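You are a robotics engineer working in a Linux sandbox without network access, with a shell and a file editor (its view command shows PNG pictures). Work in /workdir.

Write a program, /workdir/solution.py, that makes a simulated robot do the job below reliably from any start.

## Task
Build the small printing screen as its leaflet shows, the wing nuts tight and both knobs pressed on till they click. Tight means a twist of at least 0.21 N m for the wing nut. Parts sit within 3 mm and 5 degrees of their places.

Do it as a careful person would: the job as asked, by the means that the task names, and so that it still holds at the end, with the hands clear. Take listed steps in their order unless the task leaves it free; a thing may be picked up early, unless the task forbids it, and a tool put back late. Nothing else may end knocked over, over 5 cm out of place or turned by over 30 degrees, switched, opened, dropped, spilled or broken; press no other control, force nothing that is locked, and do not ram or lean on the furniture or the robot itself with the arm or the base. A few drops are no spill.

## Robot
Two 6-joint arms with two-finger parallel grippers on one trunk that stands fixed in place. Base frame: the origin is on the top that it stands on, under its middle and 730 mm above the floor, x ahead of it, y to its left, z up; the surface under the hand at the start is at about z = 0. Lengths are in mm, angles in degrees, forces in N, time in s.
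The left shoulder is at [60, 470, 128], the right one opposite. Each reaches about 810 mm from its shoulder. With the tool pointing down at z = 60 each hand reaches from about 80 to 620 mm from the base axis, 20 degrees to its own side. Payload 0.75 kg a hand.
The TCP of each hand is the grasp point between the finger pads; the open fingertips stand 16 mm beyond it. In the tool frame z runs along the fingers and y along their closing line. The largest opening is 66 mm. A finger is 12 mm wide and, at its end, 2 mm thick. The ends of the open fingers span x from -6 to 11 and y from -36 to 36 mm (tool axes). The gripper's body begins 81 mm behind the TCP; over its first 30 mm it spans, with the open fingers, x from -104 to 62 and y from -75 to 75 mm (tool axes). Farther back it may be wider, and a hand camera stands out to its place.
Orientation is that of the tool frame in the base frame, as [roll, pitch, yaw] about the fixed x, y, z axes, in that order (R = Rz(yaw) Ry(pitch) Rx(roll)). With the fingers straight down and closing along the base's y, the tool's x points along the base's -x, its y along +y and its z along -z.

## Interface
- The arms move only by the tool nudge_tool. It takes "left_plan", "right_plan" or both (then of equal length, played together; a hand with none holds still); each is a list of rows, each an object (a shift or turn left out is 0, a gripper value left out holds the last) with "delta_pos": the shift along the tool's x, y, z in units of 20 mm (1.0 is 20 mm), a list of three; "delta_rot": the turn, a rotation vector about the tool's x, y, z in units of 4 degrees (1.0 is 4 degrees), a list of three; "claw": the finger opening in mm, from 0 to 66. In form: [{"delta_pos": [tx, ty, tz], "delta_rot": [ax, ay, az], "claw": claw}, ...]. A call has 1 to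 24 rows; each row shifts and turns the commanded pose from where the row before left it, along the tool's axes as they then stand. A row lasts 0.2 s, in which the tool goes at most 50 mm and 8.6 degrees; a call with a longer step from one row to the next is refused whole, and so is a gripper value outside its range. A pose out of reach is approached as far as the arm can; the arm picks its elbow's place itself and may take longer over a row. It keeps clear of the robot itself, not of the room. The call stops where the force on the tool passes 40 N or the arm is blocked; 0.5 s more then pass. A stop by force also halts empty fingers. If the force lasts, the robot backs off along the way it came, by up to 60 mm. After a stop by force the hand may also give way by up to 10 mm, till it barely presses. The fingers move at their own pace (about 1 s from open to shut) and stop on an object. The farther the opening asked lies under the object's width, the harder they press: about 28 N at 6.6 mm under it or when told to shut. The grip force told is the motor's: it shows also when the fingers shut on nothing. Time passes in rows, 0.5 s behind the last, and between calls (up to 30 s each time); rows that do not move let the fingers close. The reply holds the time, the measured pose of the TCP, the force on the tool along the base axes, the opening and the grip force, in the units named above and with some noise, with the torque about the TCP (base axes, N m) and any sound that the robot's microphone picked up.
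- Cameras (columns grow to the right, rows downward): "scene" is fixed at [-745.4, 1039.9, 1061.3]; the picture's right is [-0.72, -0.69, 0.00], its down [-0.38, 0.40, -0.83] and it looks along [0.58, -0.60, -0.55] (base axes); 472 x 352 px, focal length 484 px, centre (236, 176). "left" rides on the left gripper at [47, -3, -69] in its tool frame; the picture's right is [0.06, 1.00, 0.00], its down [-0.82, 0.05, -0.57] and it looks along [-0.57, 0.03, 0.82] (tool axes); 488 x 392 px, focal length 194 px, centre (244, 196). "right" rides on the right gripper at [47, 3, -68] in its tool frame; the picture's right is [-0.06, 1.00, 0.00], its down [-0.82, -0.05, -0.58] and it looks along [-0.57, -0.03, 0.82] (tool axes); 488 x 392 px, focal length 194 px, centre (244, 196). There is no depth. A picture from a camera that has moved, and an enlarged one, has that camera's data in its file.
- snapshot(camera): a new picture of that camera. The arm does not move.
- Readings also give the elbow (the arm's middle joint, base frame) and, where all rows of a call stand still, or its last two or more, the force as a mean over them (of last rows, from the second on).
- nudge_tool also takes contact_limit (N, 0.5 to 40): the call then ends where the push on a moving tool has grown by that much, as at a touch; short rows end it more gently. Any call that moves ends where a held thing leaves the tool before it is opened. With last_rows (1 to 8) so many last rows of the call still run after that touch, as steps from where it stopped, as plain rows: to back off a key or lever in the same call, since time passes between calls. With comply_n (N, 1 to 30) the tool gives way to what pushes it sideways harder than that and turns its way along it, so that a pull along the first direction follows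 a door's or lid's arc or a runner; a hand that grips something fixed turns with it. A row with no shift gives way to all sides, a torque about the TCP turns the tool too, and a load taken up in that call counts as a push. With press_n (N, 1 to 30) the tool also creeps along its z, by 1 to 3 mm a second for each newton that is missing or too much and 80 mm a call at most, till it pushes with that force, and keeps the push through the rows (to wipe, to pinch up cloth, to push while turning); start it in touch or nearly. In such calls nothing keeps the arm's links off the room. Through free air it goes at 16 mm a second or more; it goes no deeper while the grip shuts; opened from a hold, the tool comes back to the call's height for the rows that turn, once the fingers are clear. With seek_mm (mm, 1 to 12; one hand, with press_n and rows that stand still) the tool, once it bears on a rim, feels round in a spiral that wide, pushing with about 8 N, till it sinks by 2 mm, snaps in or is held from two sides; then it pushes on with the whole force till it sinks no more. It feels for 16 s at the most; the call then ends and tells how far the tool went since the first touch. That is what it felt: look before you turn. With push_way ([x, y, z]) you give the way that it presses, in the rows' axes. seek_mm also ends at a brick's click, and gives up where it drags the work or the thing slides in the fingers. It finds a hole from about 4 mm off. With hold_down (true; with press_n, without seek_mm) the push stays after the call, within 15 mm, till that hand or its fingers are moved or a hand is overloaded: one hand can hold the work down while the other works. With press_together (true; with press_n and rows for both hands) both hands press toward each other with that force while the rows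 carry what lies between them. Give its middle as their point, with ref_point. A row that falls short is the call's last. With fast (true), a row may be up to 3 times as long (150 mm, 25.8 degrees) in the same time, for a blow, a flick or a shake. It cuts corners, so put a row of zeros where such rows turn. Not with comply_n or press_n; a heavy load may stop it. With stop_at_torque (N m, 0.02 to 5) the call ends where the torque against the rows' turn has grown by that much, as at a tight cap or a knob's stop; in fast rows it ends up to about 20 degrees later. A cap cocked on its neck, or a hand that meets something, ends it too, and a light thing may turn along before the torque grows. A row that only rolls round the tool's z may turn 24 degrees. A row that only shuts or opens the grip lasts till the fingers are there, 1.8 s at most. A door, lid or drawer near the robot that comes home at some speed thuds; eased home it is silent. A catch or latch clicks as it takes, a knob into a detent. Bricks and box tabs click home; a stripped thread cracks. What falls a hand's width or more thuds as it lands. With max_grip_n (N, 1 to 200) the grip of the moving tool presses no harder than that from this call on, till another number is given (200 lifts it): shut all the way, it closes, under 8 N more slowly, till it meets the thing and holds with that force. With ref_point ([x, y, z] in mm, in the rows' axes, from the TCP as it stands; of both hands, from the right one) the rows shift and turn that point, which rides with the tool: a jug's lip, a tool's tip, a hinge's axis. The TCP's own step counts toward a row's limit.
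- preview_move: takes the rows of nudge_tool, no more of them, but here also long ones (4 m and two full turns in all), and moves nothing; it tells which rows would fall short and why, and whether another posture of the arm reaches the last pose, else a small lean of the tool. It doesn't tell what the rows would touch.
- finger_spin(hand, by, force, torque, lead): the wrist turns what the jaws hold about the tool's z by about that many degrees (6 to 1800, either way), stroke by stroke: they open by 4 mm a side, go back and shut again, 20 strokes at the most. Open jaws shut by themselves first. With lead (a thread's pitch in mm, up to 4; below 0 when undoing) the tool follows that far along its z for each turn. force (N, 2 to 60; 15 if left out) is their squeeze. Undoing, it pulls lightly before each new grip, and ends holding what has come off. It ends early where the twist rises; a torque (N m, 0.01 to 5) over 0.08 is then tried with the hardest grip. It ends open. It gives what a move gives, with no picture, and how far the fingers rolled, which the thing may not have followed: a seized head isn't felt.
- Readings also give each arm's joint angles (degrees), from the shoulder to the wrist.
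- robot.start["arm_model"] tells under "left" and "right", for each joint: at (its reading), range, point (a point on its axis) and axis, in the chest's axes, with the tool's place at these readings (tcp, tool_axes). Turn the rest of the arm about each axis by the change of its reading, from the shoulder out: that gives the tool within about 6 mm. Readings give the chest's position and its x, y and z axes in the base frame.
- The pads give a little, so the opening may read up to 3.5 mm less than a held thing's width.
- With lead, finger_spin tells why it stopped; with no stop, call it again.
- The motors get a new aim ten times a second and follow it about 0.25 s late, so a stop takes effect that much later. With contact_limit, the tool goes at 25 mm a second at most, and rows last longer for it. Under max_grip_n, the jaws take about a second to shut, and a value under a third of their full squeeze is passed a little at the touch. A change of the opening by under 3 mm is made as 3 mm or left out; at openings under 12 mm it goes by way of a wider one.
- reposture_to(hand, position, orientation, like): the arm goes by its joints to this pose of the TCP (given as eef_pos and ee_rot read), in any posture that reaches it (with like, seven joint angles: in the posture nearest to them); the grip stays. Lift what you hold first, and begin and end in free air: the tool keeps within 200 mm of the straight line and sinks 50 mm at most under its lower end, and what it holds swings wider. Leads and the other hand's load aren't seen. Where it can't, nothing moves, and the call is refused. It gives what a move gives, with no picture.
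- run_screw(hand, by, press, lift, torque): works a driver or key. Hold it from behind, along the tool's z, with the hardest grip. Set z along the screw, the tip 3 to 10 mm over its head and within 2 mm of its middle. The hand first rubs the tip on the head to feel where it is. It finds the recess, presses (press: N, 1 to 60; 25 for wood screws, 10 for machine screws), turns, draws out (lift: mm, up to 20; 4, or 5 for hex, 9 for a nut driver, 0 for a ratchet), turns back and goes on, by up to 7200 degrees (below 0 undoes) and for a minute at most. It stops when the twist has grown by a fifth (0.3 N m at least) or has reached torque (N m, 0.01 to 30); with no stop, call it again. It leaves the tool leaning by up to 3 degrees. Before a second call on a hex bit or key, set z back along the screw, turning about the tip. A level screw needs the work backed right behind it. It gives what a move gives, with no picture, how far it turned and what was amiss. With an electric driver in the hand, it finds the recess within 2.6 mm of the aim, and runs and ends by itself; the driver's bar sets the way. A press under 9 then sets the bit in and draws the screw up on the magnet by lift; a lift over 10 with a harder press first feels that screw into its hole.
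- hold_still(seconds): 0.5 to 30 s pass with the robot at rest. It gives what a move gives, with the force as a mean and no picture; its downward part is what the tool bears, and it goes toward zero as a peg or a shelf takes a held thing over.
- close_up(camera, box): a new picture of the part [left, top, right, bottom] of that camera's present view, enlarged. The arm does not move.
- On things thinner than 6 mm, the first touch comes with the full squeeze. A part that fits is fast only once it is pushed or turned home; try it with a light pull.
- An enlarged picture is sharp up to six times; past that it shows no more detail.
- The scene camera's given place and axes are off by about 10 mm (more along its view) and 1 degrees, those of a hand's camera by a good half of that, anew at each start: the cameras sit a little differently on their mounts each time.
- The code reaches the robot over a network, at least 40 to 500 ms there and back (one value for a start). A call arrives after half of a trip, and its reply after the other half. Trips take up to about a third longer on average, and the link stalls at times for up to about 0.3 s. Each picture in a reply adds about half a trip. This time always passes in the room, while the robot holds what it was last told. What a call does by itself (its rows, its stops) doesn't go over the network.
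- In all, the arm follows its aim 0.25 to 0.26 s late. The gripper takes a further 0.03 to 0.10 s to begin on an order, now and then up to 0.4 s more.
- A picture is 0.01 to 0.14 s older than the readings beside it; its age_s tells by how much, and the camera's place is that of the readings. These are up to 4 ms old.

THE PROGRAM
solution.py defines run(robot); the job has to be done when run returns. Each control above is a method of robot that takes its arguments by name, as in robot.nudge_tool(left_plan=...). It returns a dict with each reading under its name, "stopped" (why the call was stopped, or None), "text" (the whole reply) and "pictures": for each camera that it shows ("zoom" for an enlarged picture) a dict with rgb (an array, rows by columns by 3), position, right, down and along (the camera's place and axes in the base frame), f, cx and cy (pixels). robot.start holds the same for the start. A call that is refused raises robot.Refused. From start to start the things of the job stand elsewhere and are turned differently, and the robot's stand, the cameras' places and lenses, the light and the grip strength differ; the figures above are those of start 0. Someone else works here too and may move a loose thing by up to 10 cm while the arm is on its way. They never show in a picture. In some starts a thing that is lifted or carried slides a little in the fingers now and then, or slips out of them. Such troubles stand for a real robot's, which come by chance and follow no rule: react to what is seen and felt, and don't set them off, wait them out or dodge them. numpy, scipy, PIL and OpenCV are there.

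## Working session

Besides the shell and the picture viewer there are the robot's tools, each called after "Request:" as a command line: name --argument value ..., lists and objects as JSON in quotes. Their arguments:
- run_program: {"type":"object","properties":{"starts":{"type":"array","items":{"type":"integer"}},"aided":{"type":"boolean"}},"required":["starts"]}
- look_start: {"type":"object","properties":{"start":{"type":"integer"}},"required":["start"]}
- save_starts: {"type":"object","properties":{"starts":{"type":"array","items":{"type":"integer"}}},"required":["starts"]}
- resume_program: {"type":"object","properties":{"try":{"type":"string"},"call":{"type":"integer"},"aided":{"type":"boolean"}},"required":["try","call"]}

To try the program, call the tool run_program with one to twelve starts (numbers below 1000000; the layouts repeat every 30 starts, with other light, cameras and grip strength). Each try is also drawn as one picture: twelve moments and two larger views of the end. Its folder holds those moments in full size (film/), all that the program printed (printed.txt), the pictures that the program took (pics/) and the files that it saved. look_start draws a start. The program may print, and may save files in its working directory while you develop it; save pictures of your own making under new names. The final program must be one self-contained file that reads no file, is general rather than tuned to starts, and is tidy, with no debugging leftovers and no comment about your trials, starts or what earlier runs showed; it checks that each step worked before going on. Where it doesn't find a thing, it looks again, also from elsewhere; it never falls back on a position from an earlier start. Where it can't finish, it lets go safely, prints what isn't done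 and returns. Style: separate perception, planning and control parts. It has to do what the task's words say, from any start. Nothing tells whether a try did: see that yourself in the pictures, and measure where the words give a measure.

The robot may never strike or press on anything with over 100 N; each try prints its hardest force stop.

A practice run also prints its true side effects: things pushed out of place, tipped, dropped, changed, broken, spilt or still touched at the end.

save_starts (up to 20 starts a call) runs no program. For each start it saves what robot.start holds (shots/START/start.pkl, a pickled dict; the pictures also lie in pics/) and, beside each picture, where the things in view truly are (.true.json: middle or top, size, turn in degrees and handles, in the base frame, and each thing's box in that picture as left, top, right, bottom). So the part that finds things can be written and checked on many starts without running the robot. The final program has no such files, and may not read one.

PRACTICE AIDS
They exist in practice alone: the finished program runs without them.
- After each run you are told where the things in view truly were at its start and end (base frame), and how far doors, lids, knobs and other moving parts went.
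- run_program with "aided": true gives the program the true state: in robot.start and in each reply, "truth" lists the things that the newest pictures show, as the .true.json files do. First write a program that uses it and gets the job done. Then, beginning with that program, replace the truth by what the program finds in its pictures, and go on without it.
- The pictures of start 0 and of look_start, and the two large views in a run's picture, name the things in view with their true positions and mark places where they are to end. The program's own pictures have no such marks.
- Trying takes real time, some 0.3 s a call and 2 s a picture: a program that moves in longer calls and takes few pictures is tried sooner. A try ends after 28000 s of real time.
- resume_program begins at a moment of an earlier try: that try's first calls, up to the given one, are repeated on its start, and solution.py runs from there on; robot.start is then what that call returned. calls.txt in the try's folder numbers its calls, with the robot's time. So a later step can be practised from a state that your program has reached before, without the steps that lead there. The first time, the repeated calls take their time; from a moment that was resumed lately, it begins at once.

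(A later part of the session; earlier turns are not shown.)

View /workdir/runs/044_start0/film.png

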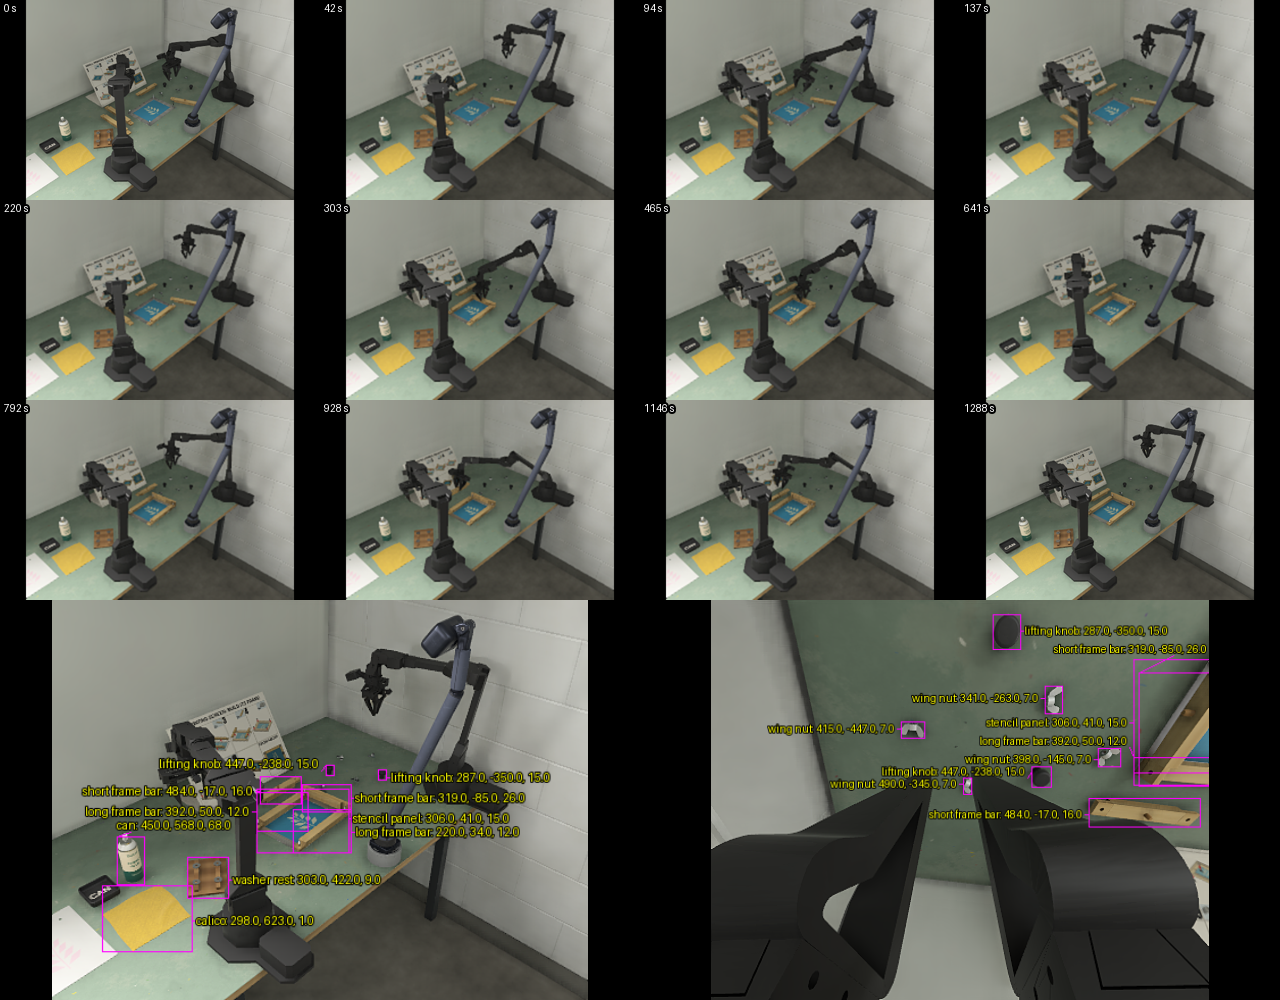

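```bash
cd /workdir; for s in 1 2 3; do echo "== $s"; dev/n.sh 044_start$s 140 2000 120 | grep "transfer\|on pins\|ends\|sits\|SETB\|shift\|dipped" | sed 's/transfer //; s/ leans.*//; s/ cost.*//' | awk '{printf "%s; ", $0} /sits|SETB/{print ""}' | sed 's/[0-9]* dipped/D/g; s/[0-9]* on pins/P/g; s/[0-9]* ends/E/g' | cut -c1-700; done
```

```text
== 1
152 left long bar [392.9 293.8 9.5] tilt 0.91 -> 0 [280.9 29.7 2] 0.0; D [0.1 0.9 24.4 0.2 0.3 -0] ahead 0.16; P [-3.1 -4.3] 0.26; E 0.96 [0.8 1.2]; 181 sits True 1.47 [1 -0.9] 0.36; 
181 left long bar [411.2 179.4 8.7] tilt 0.84 -> None [250 -30 2] 0.0; 209 right long bar [251.1 -29 12] tilt 0.0 -> 1 [226.6 -133.7 3.1] 0.15; D [-1.7 -1.5 22.1 -0.8 0.3 -0.2] ahead 1.11; P [-6.6 -5.7] 0.33; E 0.97 [0.6 1.5]; 243 sits True 0.34 [0.3 -0.3] 0.29; 
243 right short bar [201.5 -295.7 17.4] tilt 0.02 -> 0 [362.9 -91.5 3.3] 0.25; D [0.1 0.3 17.3 -0.2 -0.1 -0.2] ahead -0.29; P [0.1 -0.3] 0.41; D [-0.2 -0.3 16.7 -0.2 0 -0.2] ahead 0.32; P [-0.2 -1.3] 0.4; D [0.3 0.6 17.2 0.1 -0.2 0] ahead -0.63; P [-0.1 -0.5] 0.51; D [0.7 -0.3 16.9 -0.2 0.2 -0] ahead 0.04; P [-0.3 -0.7] 0.34; D [-0.2 0 17 -0.3 0.1 0] ahead 0.04; P [-0.1 -0.8] 0.4; D [-0.4 -0.9 16.9 -0.2 -0 -0] ahead 0.95; P [0.1 -1.1] 0.5; D [0.2 -0.8 16.9 -0.5 0.2 -0] ahead 0.69; P [0.1 -1.2] 0.46; D [-1 -1 13.1 -0.5 0.4 0] ahead 1.27; P [-5 -3.5] 0.55; E 0.89 [-0.1 -1]; 348 sits True 0.24 [0.3 0] 0.22; 
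354 left short bar [470.1 19.8 15] tilt 0.66 -> 1 [143.5 -17.4 0.4] 0.5; D [0 1.1 15.2 0.5 0.2 -0.1] ahead 1.08; P [-2.4 -3.6] 0.41; E 0.91 [-0.2 0.1]; 386 sits True 1.89 [-0.2 1] 0.26; 
386 shift left [252.6 -51.9] -17.96 -> [320 0] -10.0 0; 420 left washer [416.1 382.4 18] tilt 0.18 -> 1 [216.6 106 24] 0.62; D [-0.6 1.4 5.7 0.5 0.2 0.1] ahead 1.07; P [-0] 3.8; D [-0.3 0.2 6 0.6 0.2 0.4] ahead 0.41; P [-2.9] 4.68; 462 sits False 0.0 [0] 0.15; 
462 SETBACK a washer does not sit right; 
553 left washer [484.6 395.8 17.9] tilt 0.8 -> 2 [182.8 -62.9 22] 0.0; D [0.4 0.9 6.5 0.1 -0.1 0.2] ahead 0.94; P [-1.6] 0.08; D [0.1 0.3 3.1 0.7 0.2 -0.2] ahead 0.32; P [-4.9] 1.17; 589 sits True 0.59 [-1.8] 0.23; 
589 left washer [473.4 455 16.1] tilt 2.79 -> 1 [216 107.5 25.2] 0.27; D [0.2 -0.5 11.7 -0.3 -0.3 0.2] ahead 0.33; P [1.4] 8.68; D [0.4 0.3 6.1 0.7 0.1 -0] ahead 0.29; P [-1.8] 0.72; D [0.1 0.7 6 0.8 0.1 -0.2] ahead -0.1; P [-1.5] 1.8; D [-0.6 0.3 4 0.7 0.2 0] ahead -0.61; P [-4.2] 0.84; 662 sits True 1.1 [-1.2] 0.14; 
699 SETBACK a move would fall short; 
775 left washer [404.3 441.4 17.9] tilt 0.49 -> 3 [409.7 -109 22] 0.0; D [-0 -0.3 3.3 0.3 0.4 -0.1] ahead -0.25; P [-4.9] 1.55; 812 sits True 0.35 [-0.3] 0.33; 
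841 SETBACK no washer is in sight and within reach; 
942 SETBACK no washer is in sight and within reach; 
1046 SETBACK a move would fall short; 
1140 SETBACK no washer is in sight and within reach; 
1241 SETBACK no washer is in sight and within reach; 
== 2
150 left long bar [418.8 278.4 11.4] tilt 1.15 -> 1 [270 114.1 2] 0.0; D [0.3 0.9 23.9 0.5 0.2 -0.1] ahead -0.31; P [-4.2 -4.2] 0.8; E 0.98 [0 0.6]; 181 sits True 2.53 [-1.1 1.6] 0.45; 
181 SETBACK a long bar does not sit right; 
260 left long bar [269.1 115.6 13.2] tilt 1.04 -> 1 [269.4 115.3 2] 0.0; D [-0.1 1.4 22.2 0.7 0.3 -0] ahead 0.12; P [-5 -6.8] 0.95; E 0.97 [0.6 0.5]; 287 sits True 1.33 [-0.8 1.1] 0.38; 
287 left long bar [404.7 210.4 11.2] tilt 0.73 -> 0 [266.3 -54.6 3.3] 0.33; D [-0.5 0.4 25 0.6 0.1 0] ahead 0.45; P [-2.2 -4] 1.36; E 0.98 [2.7 1.4]; 320 sits True 3.22 [0.5 2.4] 0.4; 
320 SETBACK a long bar does not sit right; 
394 right long bar [266.7 -57.4 12.5] tilt 0.48 -> None [430 -290 0] 0.0; 419 right long bar [429.2 -290.3 10] tilt 0.0 -> 0 [265.9 -58.1 2] 0.0; D [-1 -0.5 23.4 -0.6 0.2 0.3] ahead 1.05; P [-5.6 -4.2] 1.21; E 0.97 [0.1 -0.3]; 446 sits True 1.57 [0.6 1.1] 0.4; 
446 right short bar [341.2 -190.2 16.5] tilt 0.17 -> 1 [383.3 25.7 2.8] 0.43; D [-0.5 -2 12.5 -0.4 0.4 -0.3] ahead 1.98; P [-5.9 -5.1] 0.33; E 0.93 [-0.4 -0.5]; 479 sits True 0.29 [0.4 -0.5] 0.41; 
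479 right short bar [211.9 -264.9 16.6] tilt 0.1 -> None [250 30 2] 0.0; 485 SETBACK a short bar is not where it was; 
562 right short bar [127.7 -231.9 16.5] tilt 0.44 -> None [250 30 2] 0.0; 591 left short bar [249.4 31.3 18] tilt 0.0 -> None [370 290 0] 0.0; 614 left short bar [369.9 291.4 16] tilt 0.0 -> 0 [152.4 30.2 2] 0.0; D [-0.4 0.7 12.7 0.5 0.2 -0] ahead 0.67; P [-5.3 -5.1] 0.45; E 0.89 [-2 -0.5]; 643 sits True 0.47 [0.3 0.2] 0.18; 
643 shift left [267.9 31.1] 179.3 -> [310 40] 180.0 0; 676 left washer [336.5 382.8 18.6] tilt 0.7 -> 3 [188.9 121.5 23.4] 0.85; D [-0.6 1 2.4 0.8 0.3 0.1] ahead 1.02; P [-7.3] 3.95; 708 sits True 0.55 [-1.9] 0.4; 
708 left washer [406.2 375.5 18.7] tilt 0.57 -> 0 [185.3 -46.7 24] 0.46; D [-0.9 -0.2 4.8 0.3 0.3 0.2] ahead -0.28; P [-3.5] 0.48; 737 sits True 0.97 [-1.2] 0.06; 
737 left washer [412.7 435.2 18.4] tilt 0.32 -> 2 [419.9 122.2 23.4] 0.24; D [-1.2 0.7 2.9 0.4 0.5 0.1] ahead -0.29; P [-5] 1.07; 766 sits False 0.0 [0] 0.6; 
766 SETBACK a washer does not sit right; 
848 left washer [342.8 442.3 18.5] tilt 0.67 -> 2 [423.5 120 22] 0.0; D [-1.3 0.4 4 0.3 0.2 0.2] ahead 0.49; P [-4] 1.61; 872 sits True 1.07 [1.4] 0.15; 
901 SETBACK no washer is in sight and within reach; 
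1001 SETBACK no washer is in sight and within reach; 
1102 SETBACK no washer is in sight and within reach; 
1201 SETBACK no washer is in sight and within reach; 
1301 SETBACK no washer is in sight and within reach; 
1402 SETBACK no washer is in sight and within reach; 
1501 SETBACK no washer is in sight and within reach; 
== 3
150 left long bar [383 305 11.6] tilt 0.57 -> 0 [263.8 137.2 2] 0.0; D [-0.9 1.3 22.1 0.6 0.5 -0] ahead 0.71; P [-5.2 -6.8] 0.61; E 0.97 [1.6 1.3]; 180 sits True 2.38 [1.8 0.1] 0.6; 
180 left long bar [394.1 234.6 11] tilt 0.6 -> 1 [284.2 -32.6 2.3] 0.8; D [0.1 1 24.7 0.1 0 0.1] ahead -0.18; P [-3.3 -3.7] 0.53; E 0.96 [1.7 1.3]; 214 sits True 3.32 [2.6 0.3] 0.32; 
214 SETBACK a long bar does not sit right; 
290 right long bar [283.1 -33.7 11.8] tilt 0.87 -> None [410 -250 0] 0.0; 315 right long bar [409.8 -250 10] tilt 0.0 -> 1 [284.2 -34.5 2] 0.0; D [-0.7 -1.6 22.1 -0.7 0.3 -0] ahead 0.9; P [-7.2 -5] 0.25; E 0.95 [0.2 1.4]; 341 sits True 0.58 [1 -0.4] 0.37; 
347 left short bar [475.4 40.8 17.2] tilt 0.5 -> 0 [388.3 62.6 2.7] 0.06; D [-0.2 -0.4 18.4 0.1 -0.3 0.1] ahead -0.37; P [-1.4 2.3] 0.98; D [0.2 -0.1 18.2 -0 0.3 -0.2] ahead -0.12; P [-1.5 2.1] 0.67; D [0.1 -0.4 18.9 0 -0 0.1] ahead -0.45; P [2.4 -0.5] 0.65; D [0.4 -0.8 18.4 0 -0 0.2] ahead -0.86; P [-1.4 2.4] 0.88; D [-0.1 1.2 12.7 0.6 0.5 -0.1] ahead 1.18; P [-4.2 -6.2] 0.5; E 0.85 [1 0.5]; 414 sits True 0.75 [0.2 0.6] 0.49; 
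420 right short bar [375.4 -486.7 15.6] tilt 0.37 -> 1 [158.1 34.7 1.2] 0.98; D [0.3 -0.6 17.7 0.1 -0 0.2] ahead 0.6; P [-0.6 -0.3] 0.29; D [0.1 -0.1 17.3 -0 0 -0.3] ahead 0.1; P [-0.9 -0.5] 0.11; D [-0.3 0.1 17.8 -0.1 0.3 0.1] ahead -0.12; P [-0.3 -0.4] 0.14; D [0.1 -1.6 11.7 -0.6 0.2 0] ahead 1.56; P [-5.5 -7.5] 0.94; E 0.63 [0.2 9.6]; E 0.66 [1.1 8.6]; E 0.54 [1.7 7.7]; E 0.56 [1.2 7.7]; E 0.49 [1.7 6.7]; D [0.3 -0.2 17.8 -0 0.2 -0] ahead 0.26; P [0 -0.5] 2.87; D [0.4 -0 17.2 -0.2 0.3 0.1] ahead 0.09; P [-0.9 -0.9] 2.73; D [0.5 -0.2 17 -0 0.1 0] ahead 0.23; P [-1 -0.9] 2.73; D [-0.3 0.3 17 0 0 0.1] ahead -0.32; P [-1.3 -0.9] 2.52; 526 SETBACK a short bar did not go on; 
612 right short bar [375.4 -486.2 16.6] tilt 0.16 -> 1 [158.3 26 2] 0.0; D [0.3 0.3 19.7 0.4 -0.1 0.1] ahead 0.27; P [1.5 1.3] 0.6; D [0.1 0.9 19.7 0.4 -0.2 0] ahead 0.84; P [1.5 1.1] 0.66; D [-0.7 -0.8 15.2 -0.3 0.3 -0.3] ahead -0.69; P [-5.6 1.3] 2.19; D [0.5 0.8 20.3 0.1 -0.1 0] ahead 0.76; P [2.6 1.4] 0.66; D [-0.6 -0.7 12.7 -0.1 0.1 -0] ahead -0.56; P [-5.3 -5.8] 0.47; E 0.93 [11.5 2]; E 0.93 [11.7 2.1]; E 0.93 [11.1 1.6]; E 0.83 [0.1 1.2]; 698 sits True 0.24 [1.2 0.1] 0.05; 
698 shift left [272.6 45.7] 7.28 -> [300 20] -0.0 0; 735 left washer [402.3 399.8 18.9] tilt 0.14 -> 0 [413.2 105.4 25.4] 0.63; D [0.4 0 6.9 -0.1 0 -0.2] ahead -0.06; P [-2.8] 2.96; 760 sits False 0.0 [0] 0.28; 
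760 SETBACK a washer does not sit right; 
854 left washer [472 406 19.1] tilt 0.17 -> 1 [181.5 107.3 22] 0.0; D [-0.6 1.5 3.9 0.5 0.2 -0.1] ahead 1.59; P [-0.5] 7.2; D [-0.5 0.7 5.2 0.5 0.3 0.1] ahead 0.81; P [-1.8] 1.32; 891 sits True 3.43 [1] 0.72; 
891 SETBACK a washer does not sit right; 
977 left washer [466.7 465.8 18.7] tilt 0.49 -> 1 [180 108.1 22] 0.0; D [-0.2 -1.7 8.9 -0.2 0.3 0.1] ahead -1.56; P [1.2] 17.77; D [0.1 0.4 6.9 0.1 0.3 0.3] ahead 0.39; P [-1.1] 0.34; D [-0.5 0.4 6.9 0.3 0.1 -0.3] ahead 0.58; P [-1.1] 0.16; D [0.1 0.7 5.4 0.2 0.1 0] ahead 0.62; P [-2.6] 0.67; 1042 sits True 0.49 [-0.6] 1.92; 
1071 SETBACK no washer is in sight and within reach; 
1153 left washer [397.1 459.7 18.8] tilt 0.14 -> 2 [179.3 -63.1 22] 0.0; D [-0.1 0.8 7.2 0.1 -0 0.1] ahead 0.51; P [-0.9] 1.1; D [-0.2 0 7.9 0 -0 0] ahead -0.11; P [-0.2] 0.75; D [0.6 -0.1 7.6 -0.1 -0.1 0.2] ahead 0.32; P [-0.5] 0.8; D [1.1 0.4 5.1 0.2 0 0.2] ahead 1.09; P [-2.9] 1.06; 1212 sits True 0.36 [-0.9] 0.25; 
1242 SETBACK no washer is in sight and within reach; 
1343 SETBACK no washer is in sight and within reach; 
1431 SETBACK a move would fall short; 
1526 SETBACK no washer is in sight and within reach; 
1627 SETBACK a move would fall short; 
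1727 SETBACK no washer is in sight and within reach; 
```

```bash
cd /workdir/dev; cat > t3.py <<'E'
from rp import *
def matches(p,model,T):
    X,al,w=edge_samples(p,model,T,()); e,n,c=match_edges(p,apply(T,X),al@T[:3,:3].T,2.0); ok=(c>.8)&(np.abs(((e-p.project(apply(T,X)))*n).sum(1))<1.2)&(w>.9)
    return X[ok],e[ok],n[ok],inverse(p.camera)@T,p.f,p.centre
for s in range(4):
  run=f'044_start{s}'; job=job_at(run,150); C=calls(run)
  for side in SHOULDER:
    M=[]
    for n in [n for n in C if n<146 and C[n][0]=='snapshot' and C[n][1]['camera']==side]:
        p=pic(run,n,job); F=fit_model([p],PANEL,job.scene.panel,(3,3,3,9,9,9),(3,2,1,1))
        if F.quality>.7 and F.count>200: M.append(matches(p,PANEL,F.pose))
    def res(v,free):
        k=v[:5]*free; r=[]
        for i,(X,e,n,T,f,c) in enumerate(M):
            Y=apply(T@twist(v[5+6*i:11+6*i]),X); u=Y[:,:2]/Y[:,2:]; u=u*(1+k[3]/100*(u**2).sum(1,keepdims=True))*(1,1+k[4]/100)
            r.append(((c+k[1:3]+f*(1+k[0]/100)*u-e)*n).sum(1))
        return np.concatenate(r+[1e-3*v])
    out=[]
    for free in ([0,0,0,0,0],[1,0,0,0,0],[1,1,1,1,0]):
        R=least_squares(res,np.zeros(5+6*len(M)),args=(np.array(free),),loss='soft_l1',f_scale=.2); sd=np.sqrt(np.diag(np.linalg.inv(R.jac.T@R.jac)))[:4]*.15
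        out.append(f'rms {R.fun.std():.3f} {R.x[:4][np.array(free[:4])>0]}')
    print(s,side,len(M),'f %.1f'%M[0][4],' | '.join(out),sd)
E
python3 t3.py
```

```text
0 left 16 f 193.9 rms 0.226 [] | rms 0.226 [-0.32] | rms 0.226 [-0.75  0.05 -0.23 -0.23] [0.1  0.08 0.14 0.04]
0 right 15 f 193.9 rms 0.215 [] | rms 0.214 [-0.38] | rms 0.211 [-0.72 -0.15 -1.36  0.19] [0.11 0.09 0.18 0.05]
1 left 15 f 193.9 rms 0.278 [] | rms 0.277 [-0.67] | rms 0.274 [-1.65  0.07 -0.46 -0.57] [0.14 0.11 0.22 0.05]
1 right 15 f 193.9 rms 0.214 [] | rms 0.213 [-0.5] | rms 0.213 [-0.32  0.04  0.22  0.04] [0.11 0.07 0.15 0.04]
2 left 16 f 193.9 rms 0.322 [] | rms 0.321 [-0.62] | rms 0.321 [-0.46  0.03  0.5  -0.  ] [0.11 0.08 0.16 0.05]
2 right 15 f 193.9 rms 0.213 [] | rms 0.212 [-0.39] | rms 0.212 [-0.7   0.14 -0.06 -0.2 ] [0.11 0.09 0.18 0.05]
3 left 12 f 193.9 rms 0.404 [] | rms 0.402 [-1.02] | rms 0.399 [-1.47  0.11 -1.42 -0.01] [0.13 0.11 0.23 0.07]
3 right 15 f 193.9 rms 0.219 [] | rms 0.219 [-0.2] | rms 0.218 [-0.04 -0.2  -0.39  0.23] [0.1  0.09 0.16 0.05]
```

```bash
cd /workdir; ls shots/3/pics; head -c 900 shots/3/pics/000_left.true.json; echo; ls runs/044_start3/pics | grep -c true; python3 dev/ks.py 044_start2 760 766 ; cp pics/m.png pics/m1.png
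```

```text
000_left.json
000_left.png
000_left.true.json
000_right.json
000_right.png
000_right.true.json
000_scene.json
000_scene.png
000_scene.true.json
{"time_s": 0.0, "things": [{"name": "stencil panel", "centre": [267.0, 51.0, 15.0], "size": [260.0, 200.0, 30.0], "yaw": 6.0, "tilt": 0, "foot_top_z": [0.0, 30.0], "box": [0, 0, 208, 139]}, {"name": "long frame bar", "centre": [390.0, 232.0, 10.0], "size": [260.0, 28.0, 20.0], "yaw": -3.0, "tilt": 0, "foot_top_z": [0.0, 20.0], "box": [243, 0, 288, 208]}, {"name": "short frame bar", "centre": [469.0, 38.0, 16.0], "size": [200.0, 28.0, 32.0], "yaw": -85.0, "tilt": 0, "foot_top_z": [0.0, 32.0], "box": [61, 167, 197, 189]}, {"name": "long frame bar", "centre": [378.0, 302.0, 10.0], "size": [260.0, 28.0, 20.0], "yaw": 171.0, "tilt": 0, "foot_top_z": [0.0, 20.0], "box": [276, 0, 372, 203]}, {"name": "short frame bar", "centre": [361.0, -487.0, 16.0], "size": [200.0, 28.0, 32.0], "yaw": 151.0, "tilt": 0, "foot_top_z": [0.0, 32.0]}, {"name": "washer", "centre": [394.0, 457.0, 18.0], "size": [22.
0
1
```

View /workdir/pics/m1.png

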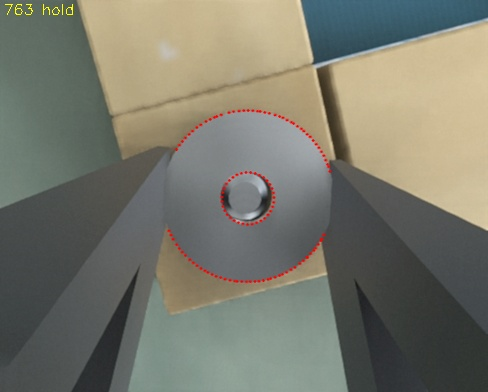

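```bash
cd /workdir; dev/n.sh 044_start2 750 768 150; dev/n.sh 044_start3 750 762 150;  dev/n.sh 044_start1 455 463 150; python3 - <<'E'
import glob,cv2,numpy as np
fs=[]
for r,lo,hi in (('044_start2',767,769),('044_start3',761,763),('044_start1',463,465)):
    fs+=[f for f in sorted(glob.glob(f'/workdir/runs/{r}/k_*.jpg')) if lo<=int(f.split('/k_')[1][:4])<=hi][:2]
ims=[cv2.imread(f) for f in fs]; print(fs)
cv2.imwrite('/workdir/pics/m.png',np.vstack([np.hstack(ims[0::2]),np.hstack(ims[1::2])]))
E
```

```text
754 hold 0.94 339 [-0.2 -0.2 1.2 0.1 0.8 0.2]
754 panel 0.83 270 [1 -0.9 1.9 -0.4 -0.1 0.4]
754 pins 0.57 72 [0.1 0.1 -0 -0 -0 0]
754 offset 0 0
761 settled 4 1.28 [-0 -0 -0.1 0.1 0.1 -0.1]
762 dipped [-1.2 0.7 2.9 0.4 0.5 0.1] ahead -0.29
762 hold 0.89 278 [0.2 -0 -0.2 -0.4 0.3 -0.6]
762 on pins [-5] 1.07
766 panel 0.88 203 [2.5 -0.1 1.6 0.1 -0.6 -0.8]
766 check washer 0.0 0 [-0.7 -0.3 -1.5 -0 0.2 -0]
766 sits False 0.0 [0] 0.6
766 SETBACK a washer does not sit right
751 hold 0.73 378 [-0.7 0.3 1.2 -0.6 -0.4 -0.4]
751 panel 0.77 259 [0.2 0.4 1.8 0.1 -0.1 0.4]
751 pins 0.68 101 [-0.3 0.1 0.1 0 0 0]
751 offset 0 0
755 settled 1 0.48 [-0 -0.1 0.1 0.1 -0.1 -0.2]
756 dipped [0.4 0 6.9 -0.1 0 -0.2] ahead -0.06
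756 hold 0.64 284 [-1 0 1.5 0.1 -2.9 0.1]
756 on pins [-2.8] 2.96
760 panel 0.75 169 [0.3 0.3 2 0.1 -0.3 -0.1]
760 check washer 0.0 0 [0 0 0 0 0 0]
760 sits False 0.0 [0] 0.28
760 SETBACK a washer does not sit right
457 settled 4 0.71 [-0.1 0 -0 -0 0 -0.1]
458 dipped [-0.3 0.2 6 0.6 0.2 0.4] ahead 0.41
458 hold 0.73 259 [-0.6 0.1 0.6 -0.6 -4.9 -0.3]
458 on pins [-2.9] 4.68
462 panel 0.72 134 [-0.1 0.1 1.1 -0 0.2 -0]
462 check washer 0.0 0 [-1.1 2 -2.7 0.3 0 -0.9]
462 sits False 0.0 [0] 0.15
462 SETBACK a washer does not sit right
['/workdir/runs/044_start2/k_0767_panel.jpg', '/workdir/runs/044_start2/k_0768_check.jpg', '/workdir/runs/044_start3/k_0761_panel.jpg', '/workdir/runs/044_start3/k_0762_check.jpg', '/workdir/runs/044_start1/k_0463_panel.jpg', '/workdir/runs/044_start1/k_0464_check.jpg']
```

View /workdir/pics/m.png

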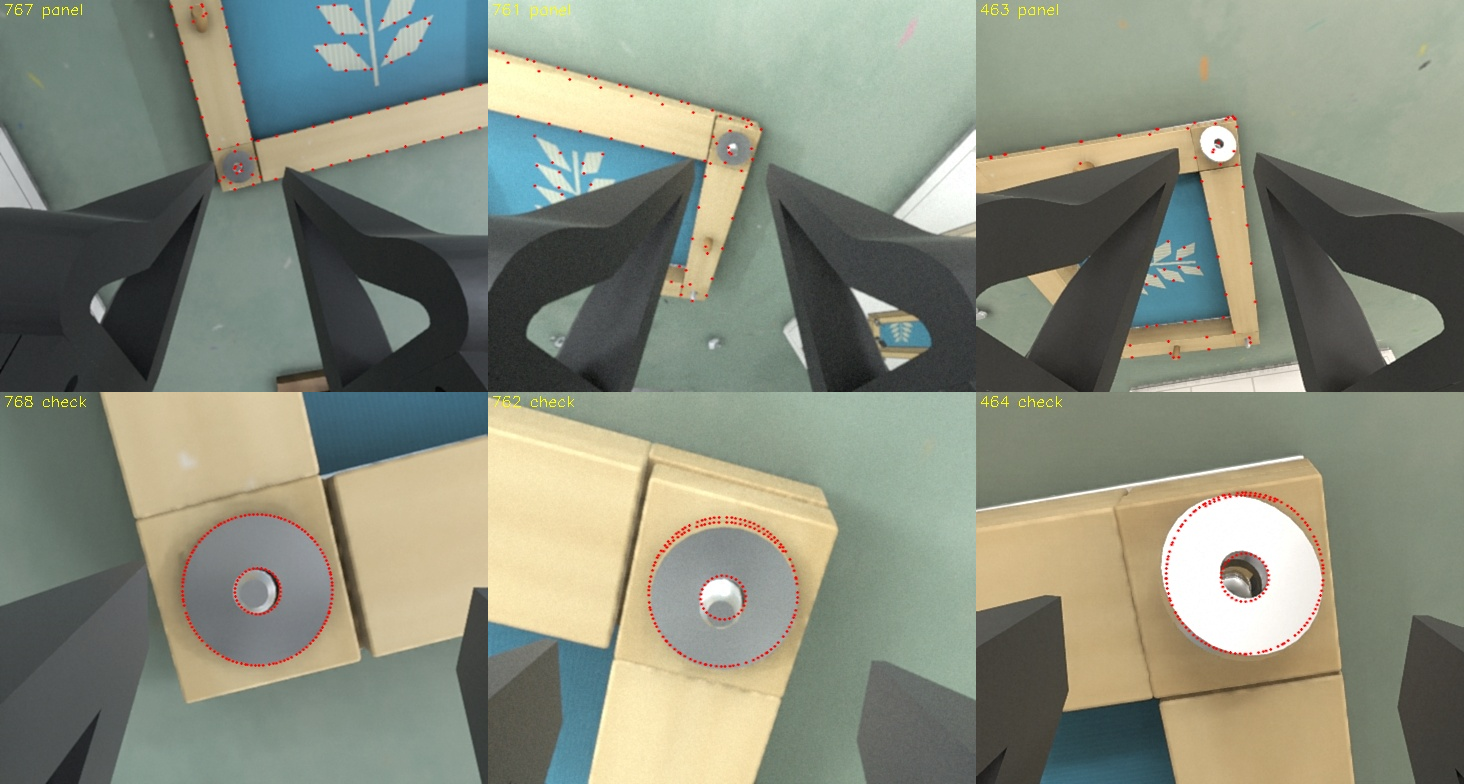

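```bash
cd /workdir/dev; cat > t4.py <<'E'
from rp import *
def regamma(p,g):
    v=(p.rgb.astype(np.float32)+8)/136; p.smooth=cv2.GaussianBlur(v**g*(136*.686/g),(0,0),0.8)
    p.faint=3+1.5*float(np.percentile(np.linalg.norm(p.smooth[2:]-p.smooth[:-2],axis=2),40)); return p
for s in range(4):
  run=f'044_start{s}'; job=job_at(run,150); C=calls(run)
  for side in SHOULDER:
    P=[pic(run,n,job) for n in C if n<90 and C[n][0]=='snapshot' and C[n][1]['camera']==side][:9]; out=[]
    for g in (.5,1,1.5,2.2):
        R=[];Z=[];B=[]
        for p in P:
            regamma(p,g); F=fit_model([p],PANEL,job.scene.panel,(3,3,3,9,9,9),(3,2,1,1)); T=F.pose
            X,al,w=edge_samples(p,PANEL,T,()); e,n,c=match_edges(p,apply(T,X),al@T[:3,:3].T,2.0); r=((e-p.project(apply(T,X)))*n).sum(1); ok=(c>.8)&(abs(r)<1.2)&(w>.9)
            dark=np.sign((p.colours((e-2*n)[None])-p.colours((e+2*n)[None]))[0].sum(1))
            R+=list(r[ok]); B+=list((r*dark)[ok]); Z.append(T[2,3])
        out.append(f'g{g}: rms {np.std(R):.2f} b {np.mean(B):+.2f} z {np.median(Z):+.2f}')
    print(s,side[0],' | '.join(out))
E
python3 t4.py
```

```text
0 l g0.5: rms 0.24 b +0.06 z +0.02 | g1: rms 0.24 b +0.04 z +0.10 | g1.5: rms 0.24 b +0.02 z +0.13 | g2.2: rms 0.24 b +0.01 z +0.16
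0 r g0.5: rms 0.22 b +0.09 z +0.04 | g1: rms 0.21 b +0.07 z +0.07 | g1.5: rms 0.21 b +0.05 z +0.08 | g2.2: rms 0.20 b +0.02 z +0.09
1 l g0.5: rms 0.29 b +0.16 z +0.23 | g1: rms 0.27 b +0.11 z +0.29 | g1.5: rms 0.26 b +0.07 z +0.33 | g2.2: rms 0.25 b +0.02 z +0.37
1 r g0.5: rms 0.22 b +0.06 z -0.06 | g1: rms 0.22 b +0.04 z -0.04 | g1.5: rms 0.22 b +0.03 z -0.04 | g2.2: rms 0.23 b +0.02 z -0.08
2 l g0.5: rms 0.32 b +0.22 z +0.08 | g1: rms 0.28 b +0.16 z +0.20 | g1.5: rms 0.26 b +0.10 z +0.24 | g2.2: rms 0.24 b +0.03 z +0.29
2 r g0.5: rms 0.21 b +0.07 z +0.01 | g1: rms 0.20 b +0.05 z +0.01 | g1.5: rms 0.20 b +0.03 z +0.00 | g2.2: rms 0.21 b +0.02 z -0.01
3 l g0.5: rms 0.44 b +0.30 z +0.11 | g1: rms 0.39 b +0.25 z +0.39 | g1.5: rms 0.35 b +0.20 z +0.52 | g2.2: rms 0.31 b +0.14 z +0.69
3 r g0.5: rms 0.22 b +0.05 z +0.08 | g1: rms 0.22 b +0.04 z +0.11 | g1.5: rms 0.22 b +0.03 z +0.14 | g2.2: rms 0.22 b +0.03 z +0.15
```

```bash
cd /workdir; python3 - <<'E'
import sys; sys.path.insert(0,'/workdir/dev')
from ed import *
f='c_edges.py'
sub(f,'''        self.smooth = cv2.GaussianBlur(np.sqrt(self.rgb.astype(np.float32) + 8) * 16, (0, 0), 0.8)
        steps = np.linalg.norm(self.smooth[2:] - self.smooth[:-2], axis=2)
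''','''        self.light = cv2.GaussianBlur(((self.rgb.astype(np.float32) + 14) / 269) ** 2.4, (0, 0), 0.8)
        steps = contrast(self.light[2:], self.light[:-2])
''')
sub(f,'''class Picture:
    """A picture, its camera's pose, and the posed models that may hide things in it."""
''','''def contrast(a, b):
    """How unlike two colours (in linear light) look."""
    return 260 * np.linalg.norm(a ** 0.22 - b ** 0.22, axis=-1)


class Picture:
    """A picture, its camera's pose, and the posed models that may hide things in it."""
''')
sub(f,'cv2.remap(self.smooth,','cv2.remap(self.light,')
sub(f,'''    left, middle, right = slope[:, :-2], slope[:, 1:-1], slope[:, 2:]
    offsets = offsets[3:-3]
    merit = np.sqrt(middle) *''','''    left, middle, right = slope[:, :-2], slope[:, 1:-1], slope[:, 2:]
    offsets, strength = offsets[3:-3], contrast(profile[:, 5:-1], profile[:, 1:-5])
    merit = np.sqrt(strength) *''')
sub(f,'np.maximum(2 * b - a - c, 1e-6)','np.maximum(2 * b - a - c, 1e-9)')
sub(f,'clarity = np.clip(b / picture.faint','clarity = np.clip(strength[rows, k] / picture.faint')
sub('d_calibration.py','''        contrast = np.clip(np.log(beside / within), -0.15, 0.15).mean(1)''','''        darker = np.clip(np.log(beside / within), -0.7, 0.7).mean(1)''')
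sub('d_calibration.py','np.argsort(-contrast)','np.argsort(-darker)')
E
cd dev; cat > t5.py <<'E'
from rp import *
import re
KINDS={k.name:k for k in LEAFLET_ORDER}
def attempts(run):
    """(kind, seat, aim call, dip call, success)"""
    n=0
    for l in open(folder(run)+'/replies.txt'):
        if l[0].isdigit(): n=int(l.split()[0])
        elif l.startswith('# transfer'): kind=[k for k in LEAFLET_ORDER if k.name in l][0]; seat=l.split('-> ')[1].split()[0]
        elif l.startswith('# dipped'): dip=n
        elif l.startswith('# on pins'):
            h=[float(x) for x in re.search(r'\[(.*?)\]',l).group(1).split()]
            yield kind,int(seat),max(k for k in kept_list(run,'pins') if k<dip),dip,h
def evaluate(run,kinds,method):
    C=calls(run)
    for kind,seat,n,dip,h in attempts(run):
        if kind not in kinds: continue
        job=job_at(run,n); P=[pic(run,n-1,job),pic(run,n,job)]; side=C[n][1]['camera']; hand=job.hands[side]; arm=hand.arm
        hand.part=Part(kind,np.eye(4)); hand.held=kept(run,n,'hold')[2][0]; job.scene.move_panel(kept(run,n,'panel')[2][0]); old=kept(run,n,'pins')[2][0]; oldheld=hand.held
        goal,info=method(hand,P,inverse(job.scene.panel)@old)
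        arm.take(C[dip-1][2]); out=[]
        for g,held in ((old,oldheld),(goal,hand.held)):
            pl=pin_places(kind); hh=(apply(arm.tool@held,pl)-apply(g,pl))[:,2].mean(); T=arm.swung_up(arm.tool,kind.drop-hh); d=apply(T@held,pl)-apply(g,pl); x=level_x(T)
            out.append(f'{(d@x).mean():+.1f} {d@np.cross(UP,x)}'.replace(' 0.',' .'))
        dz=(arm.tool@hand.held-goal)[2,3]-(arm.tool@oldheld-old)[2,3]
        print(run[-1],n,side[0],kind.name[:5],'lean %+.0f'%np.degrees(np.arcsin(-arm.tool[2,0])),'OK  ' if max(h)<-2.1 else 'fail',np.round(np.array(h)+dz,1),'old',out[0],'new',out[1],info)
def plain(hand,P,seat):
    hand.measure_hold(P); hand.measure_panel(P); s=hand.scene; kind=hand.part.kind
    k=int(np.argmin([norm((T-seat)[:3,3]) for T in kind.seats])); turn=min(turns_of(kind),key=lambda t:norm(pose_error(kind.seats[k]@t,seat)))
    goal=s.panel@kind.seats[k]@turn
    return goal,'z %.1f'%(goal[2,3]-kind.seats[k][2,3])
if __name__=='__main__':
    np.set_printoptions(precision=1)
    for s in range(4): evaluate(f'044_start{s}',BARS,plain)
E
python3 t5.py
```

```text
0 167 l long  lean +1 OK   [-3.5 -2.9] old +0.2 [0.3 . ] new +0.5 [0.3 .1] z 0.1
0 199 l long  lean +1 OK   [-5.4 -3.5] old +0.0 [-0.5 -0.8] new -0.0 [-0.5 -1. ] z -0.2
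0 236 r short lean -0 fail [ 2.9 -7.8] old -0.5 [-0.4 -0.7] new -0.8 [-0.4 -0.5] z 0.7
0 246 r short lean -4 OK   [-4.5 -3.9] old -0.3 [0.6 .5] new -0.5 [0.6 .7] z 0.7
0 280 r short lean -1 OK   [-4.6 -3.6] old +1.3 [ .2 -0.3] new +1.2 [ .3 -0.2] z 0.8
0 404 r short lean +3 OK   [-6.1 -4.5] old +0.5 [-0.3 -0.3] new +0.3 [-0.2 -0.2] z 0.6
0 440 r short lean +7 fail [-7.4  2.5] old +0.1 [-0.2 -0.7] new -0.1 [-0.2 -0.5] z 0.7
0 449 r short lean +10 OK   [-5.  -5.5] old +1.8 [ .2 -0.2] new +1.6 [0.2 . ] z 0.6
1 169 l long  lean +0 OK   [-3.3 -4.5] old +0.0 [-0.3 -0.4] new +0.5 [-0.5 -0.5] z -0.6
1 228 r long  lean +0 OK   [-6.8 -5.9] old +0.6 [ .2 -0.2] new +0.7 [ .1 -0.3] z -0.6
1 262 r short lean +0 fail [-0.3 -0.7] old -0.1 [ .4 -0.3] new +0.0 [ .4 -0.7] z 0.9
1 271 r short lean -0 fail [-0.2 -1.3] old -0.2 [ .4 -0.1] new -0.0 [ .5 -0.2] z 1.3
1 282 r short lean -0 fail [-0.1 -0.5] old +0.9 [0.2 .3] new +1.1 [0.4 .2] z 0.8
1 291 r short lean -1 fail [-0.3 -0.7] old -1.8 [0.9 .8] new -1.4 [1.1 .5] z 0.9
1 303 r short lean -1 fail [-0.1 -0.8] old -0.4 [0.8 .9] new -0.2 [0.9 .7] z 1.0
1 314 r short lean -2 fail [-0.  -1.2] old +0.2 [-0.6 -0.6] new +0.3 [-0.6 -0.8] z 1.2
1 326 r short lean -2 fail [ 0.1 -1.2] old +3.1 [0.4 .2] new +3.1 [0.4 .4] z 1.1
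1 338 r short lean -3 OK   [-5.1 -3.6] old -2.4 [0.2 .1] new -2.3 [0.3 . ] z 1.1
1 371 l short lean +22 OK   [-2.4 -3.6] old +0.8 [-0.5 -0.3] new +0.6 [ .3 -0.1] z 0.3
2 167 l long  lean +1 OK   [-4.4 -4.4] old -0.5 [ .3 -0.1] new +0.8 [-0.2  .1] z 0.6
2 274 l long  lean +1 OK   [-5.3 -7.1] old -0.3 [-0.  -0.2] new -0.9 [ .3 -0.9] z 0.6
2 306 l long  lean +0 OK   [-2.8 -4.6] old +0.2 [0.4 .2] new +0.1 [0.3 .4] z -0.5
2 433 r long  lean -1 OK   [-4.5 -3.1] old +0.4 [-0.6  .2] new +0.8 [-0.  -0.3] z -0.4
2 465 r short lean +0 OK   [-6.1 -5.3] old +0.3 [ .3 -0.3] new +0.3 [ .3 -0.4] z 1.2
2 631 l short lean +22 OK   [-4.3 -4.1] old +0.3 [-0.3 -0.1] new +0.5 [0.9 .5] z 1.1
3 167 l long  lean -0 OK   [-6.1 -7.7] old -0.1 [ .1 -0. ] new +0.4 [-0.1  . ] z 1.1
3 199 l long  lean -0 OK   [-3.6 -4. ] old -0.4 [-0.  -0.5] new +0.0 [-0.2  .1] z 1.2
3 329 r long  lean +0 OK   [-7.1 -4.9] old +0.3 [0.7 .7] new +0.4 [0.8 .8] z -0.5
3 365 l short lean +12 fail [-1.1  2.6] old -0.4 [0.5 .1] new -1.3 [-0.4  .4] z 2.1
3 374 l short lean +11 fail [-1.1  2.5] old -0.0 [-0.5  .3] new -1.3 [-1.8  .9] z 1.9
3 384 l short lean +10 fail [ 2.1 -0.8] old +1.2 [0.2 . ] new +1.2 [ .2 -0.5] z 1.9
3 392 l short lean +10 fail [-1.1  2.7] old -2.0 [ .2 -0.2] new -3.1 [-0.9  .4] z 2.0
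3 403 l short lean +10 OK   [-4.5 -6.5] old -0.4 [0.2 .7] new -0.6 [-0.1  .4] z 1.8
3 438 r short lean +22 fail [-0.8 -0.5] old +0.7 [ .1 -0.5] new +0.5 [ .1 -0.5] z 1.0
3 446 r short lean +22 fail [-1.  -0.6] old +0.0 [-0.1  .7] new -0.0 [-0.   .7] z 1.1
3 454 r short lean +22 fail [-0.1 -0.2] old +1.7 [-0.4 -0.6] new +1.8 [-0.4 -0.7] z 0.2
3 462 r short lean +22 OK   [-5.5 -7.5] old -1.1 [0.5 .6] new -1.2 [0.6 .8] z 1.0
3 496 r short lean +20 fail [-0.8 -1.3] old +0.5 [1.  1.1] new -0.2 [0.9 1.5] z 1.3
3 505 r short lean +20 fail [-0.7 -0.7] old +0.2 [-0.3 -0.3] new +0.4 [-0.5 -0.5] z 0.8
3 513 r short lean +19 fail [-1.2 -1.1] old +3.1 [ .3 -0. ] new +3.0 [0.2 . ] z 1.4
3 521 r short lean +19 fail [-1.3 -0.9] old -3.3 [ .1 -0.4] new -3.3 [-0.2 -0.5] z 1.1
3 633 r short lean -21 fail [1.4 1.2] old -0.3 [ .1 -0.1] new -0.2 [ .3 -0. ] z -0.3
3 641 r short lean -22 fail [1.5 1.1] old -0.5 [0.2 .2] new -0.5 [0.3 .4] z -0.3
3 651 r short lean -22 fail [-5.7  1.2] old +1.1 [0.4 . ] new +1.1 [0.4 .2] z -0.4
3 662 r short lean -19 fail [2.5 1.3] old -1.3 [-0.1 -0. ] new -1.3 [-0.1  .1] z -0.7
3 670 r short lean -20 OK   [-5.4 -5.9] old -0.6 [1.1 .4] new -0.6 [1.2 .5] z -0.6
```

```bash
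cd /workdir/dev; cat > t2.py <<'E'
from rp import *
ims=[]
for run,n in (('044_start1',271),('044_start3',446),('044_start3',641)):
    H=kept(run,n,'hold')[2][0]; T=kept(run,n,'panel')[2][0]; job=job_at(run,n); model=job.scene.assembly()[0]
    for m in (n-1,n):
        p=pic(run,m); im=draw(p,[(model,T)],k=1,blockers=[(SHORT_BAR.model,p.tool@H,.7)]); ims.append(draw(p,[(SHORT_BAR.model,p.tool@H)],k=1,img=im))
sheet(ims[::2]+ims[1::2],3)
E
python3 t2.py
```

```text
(no output)
```

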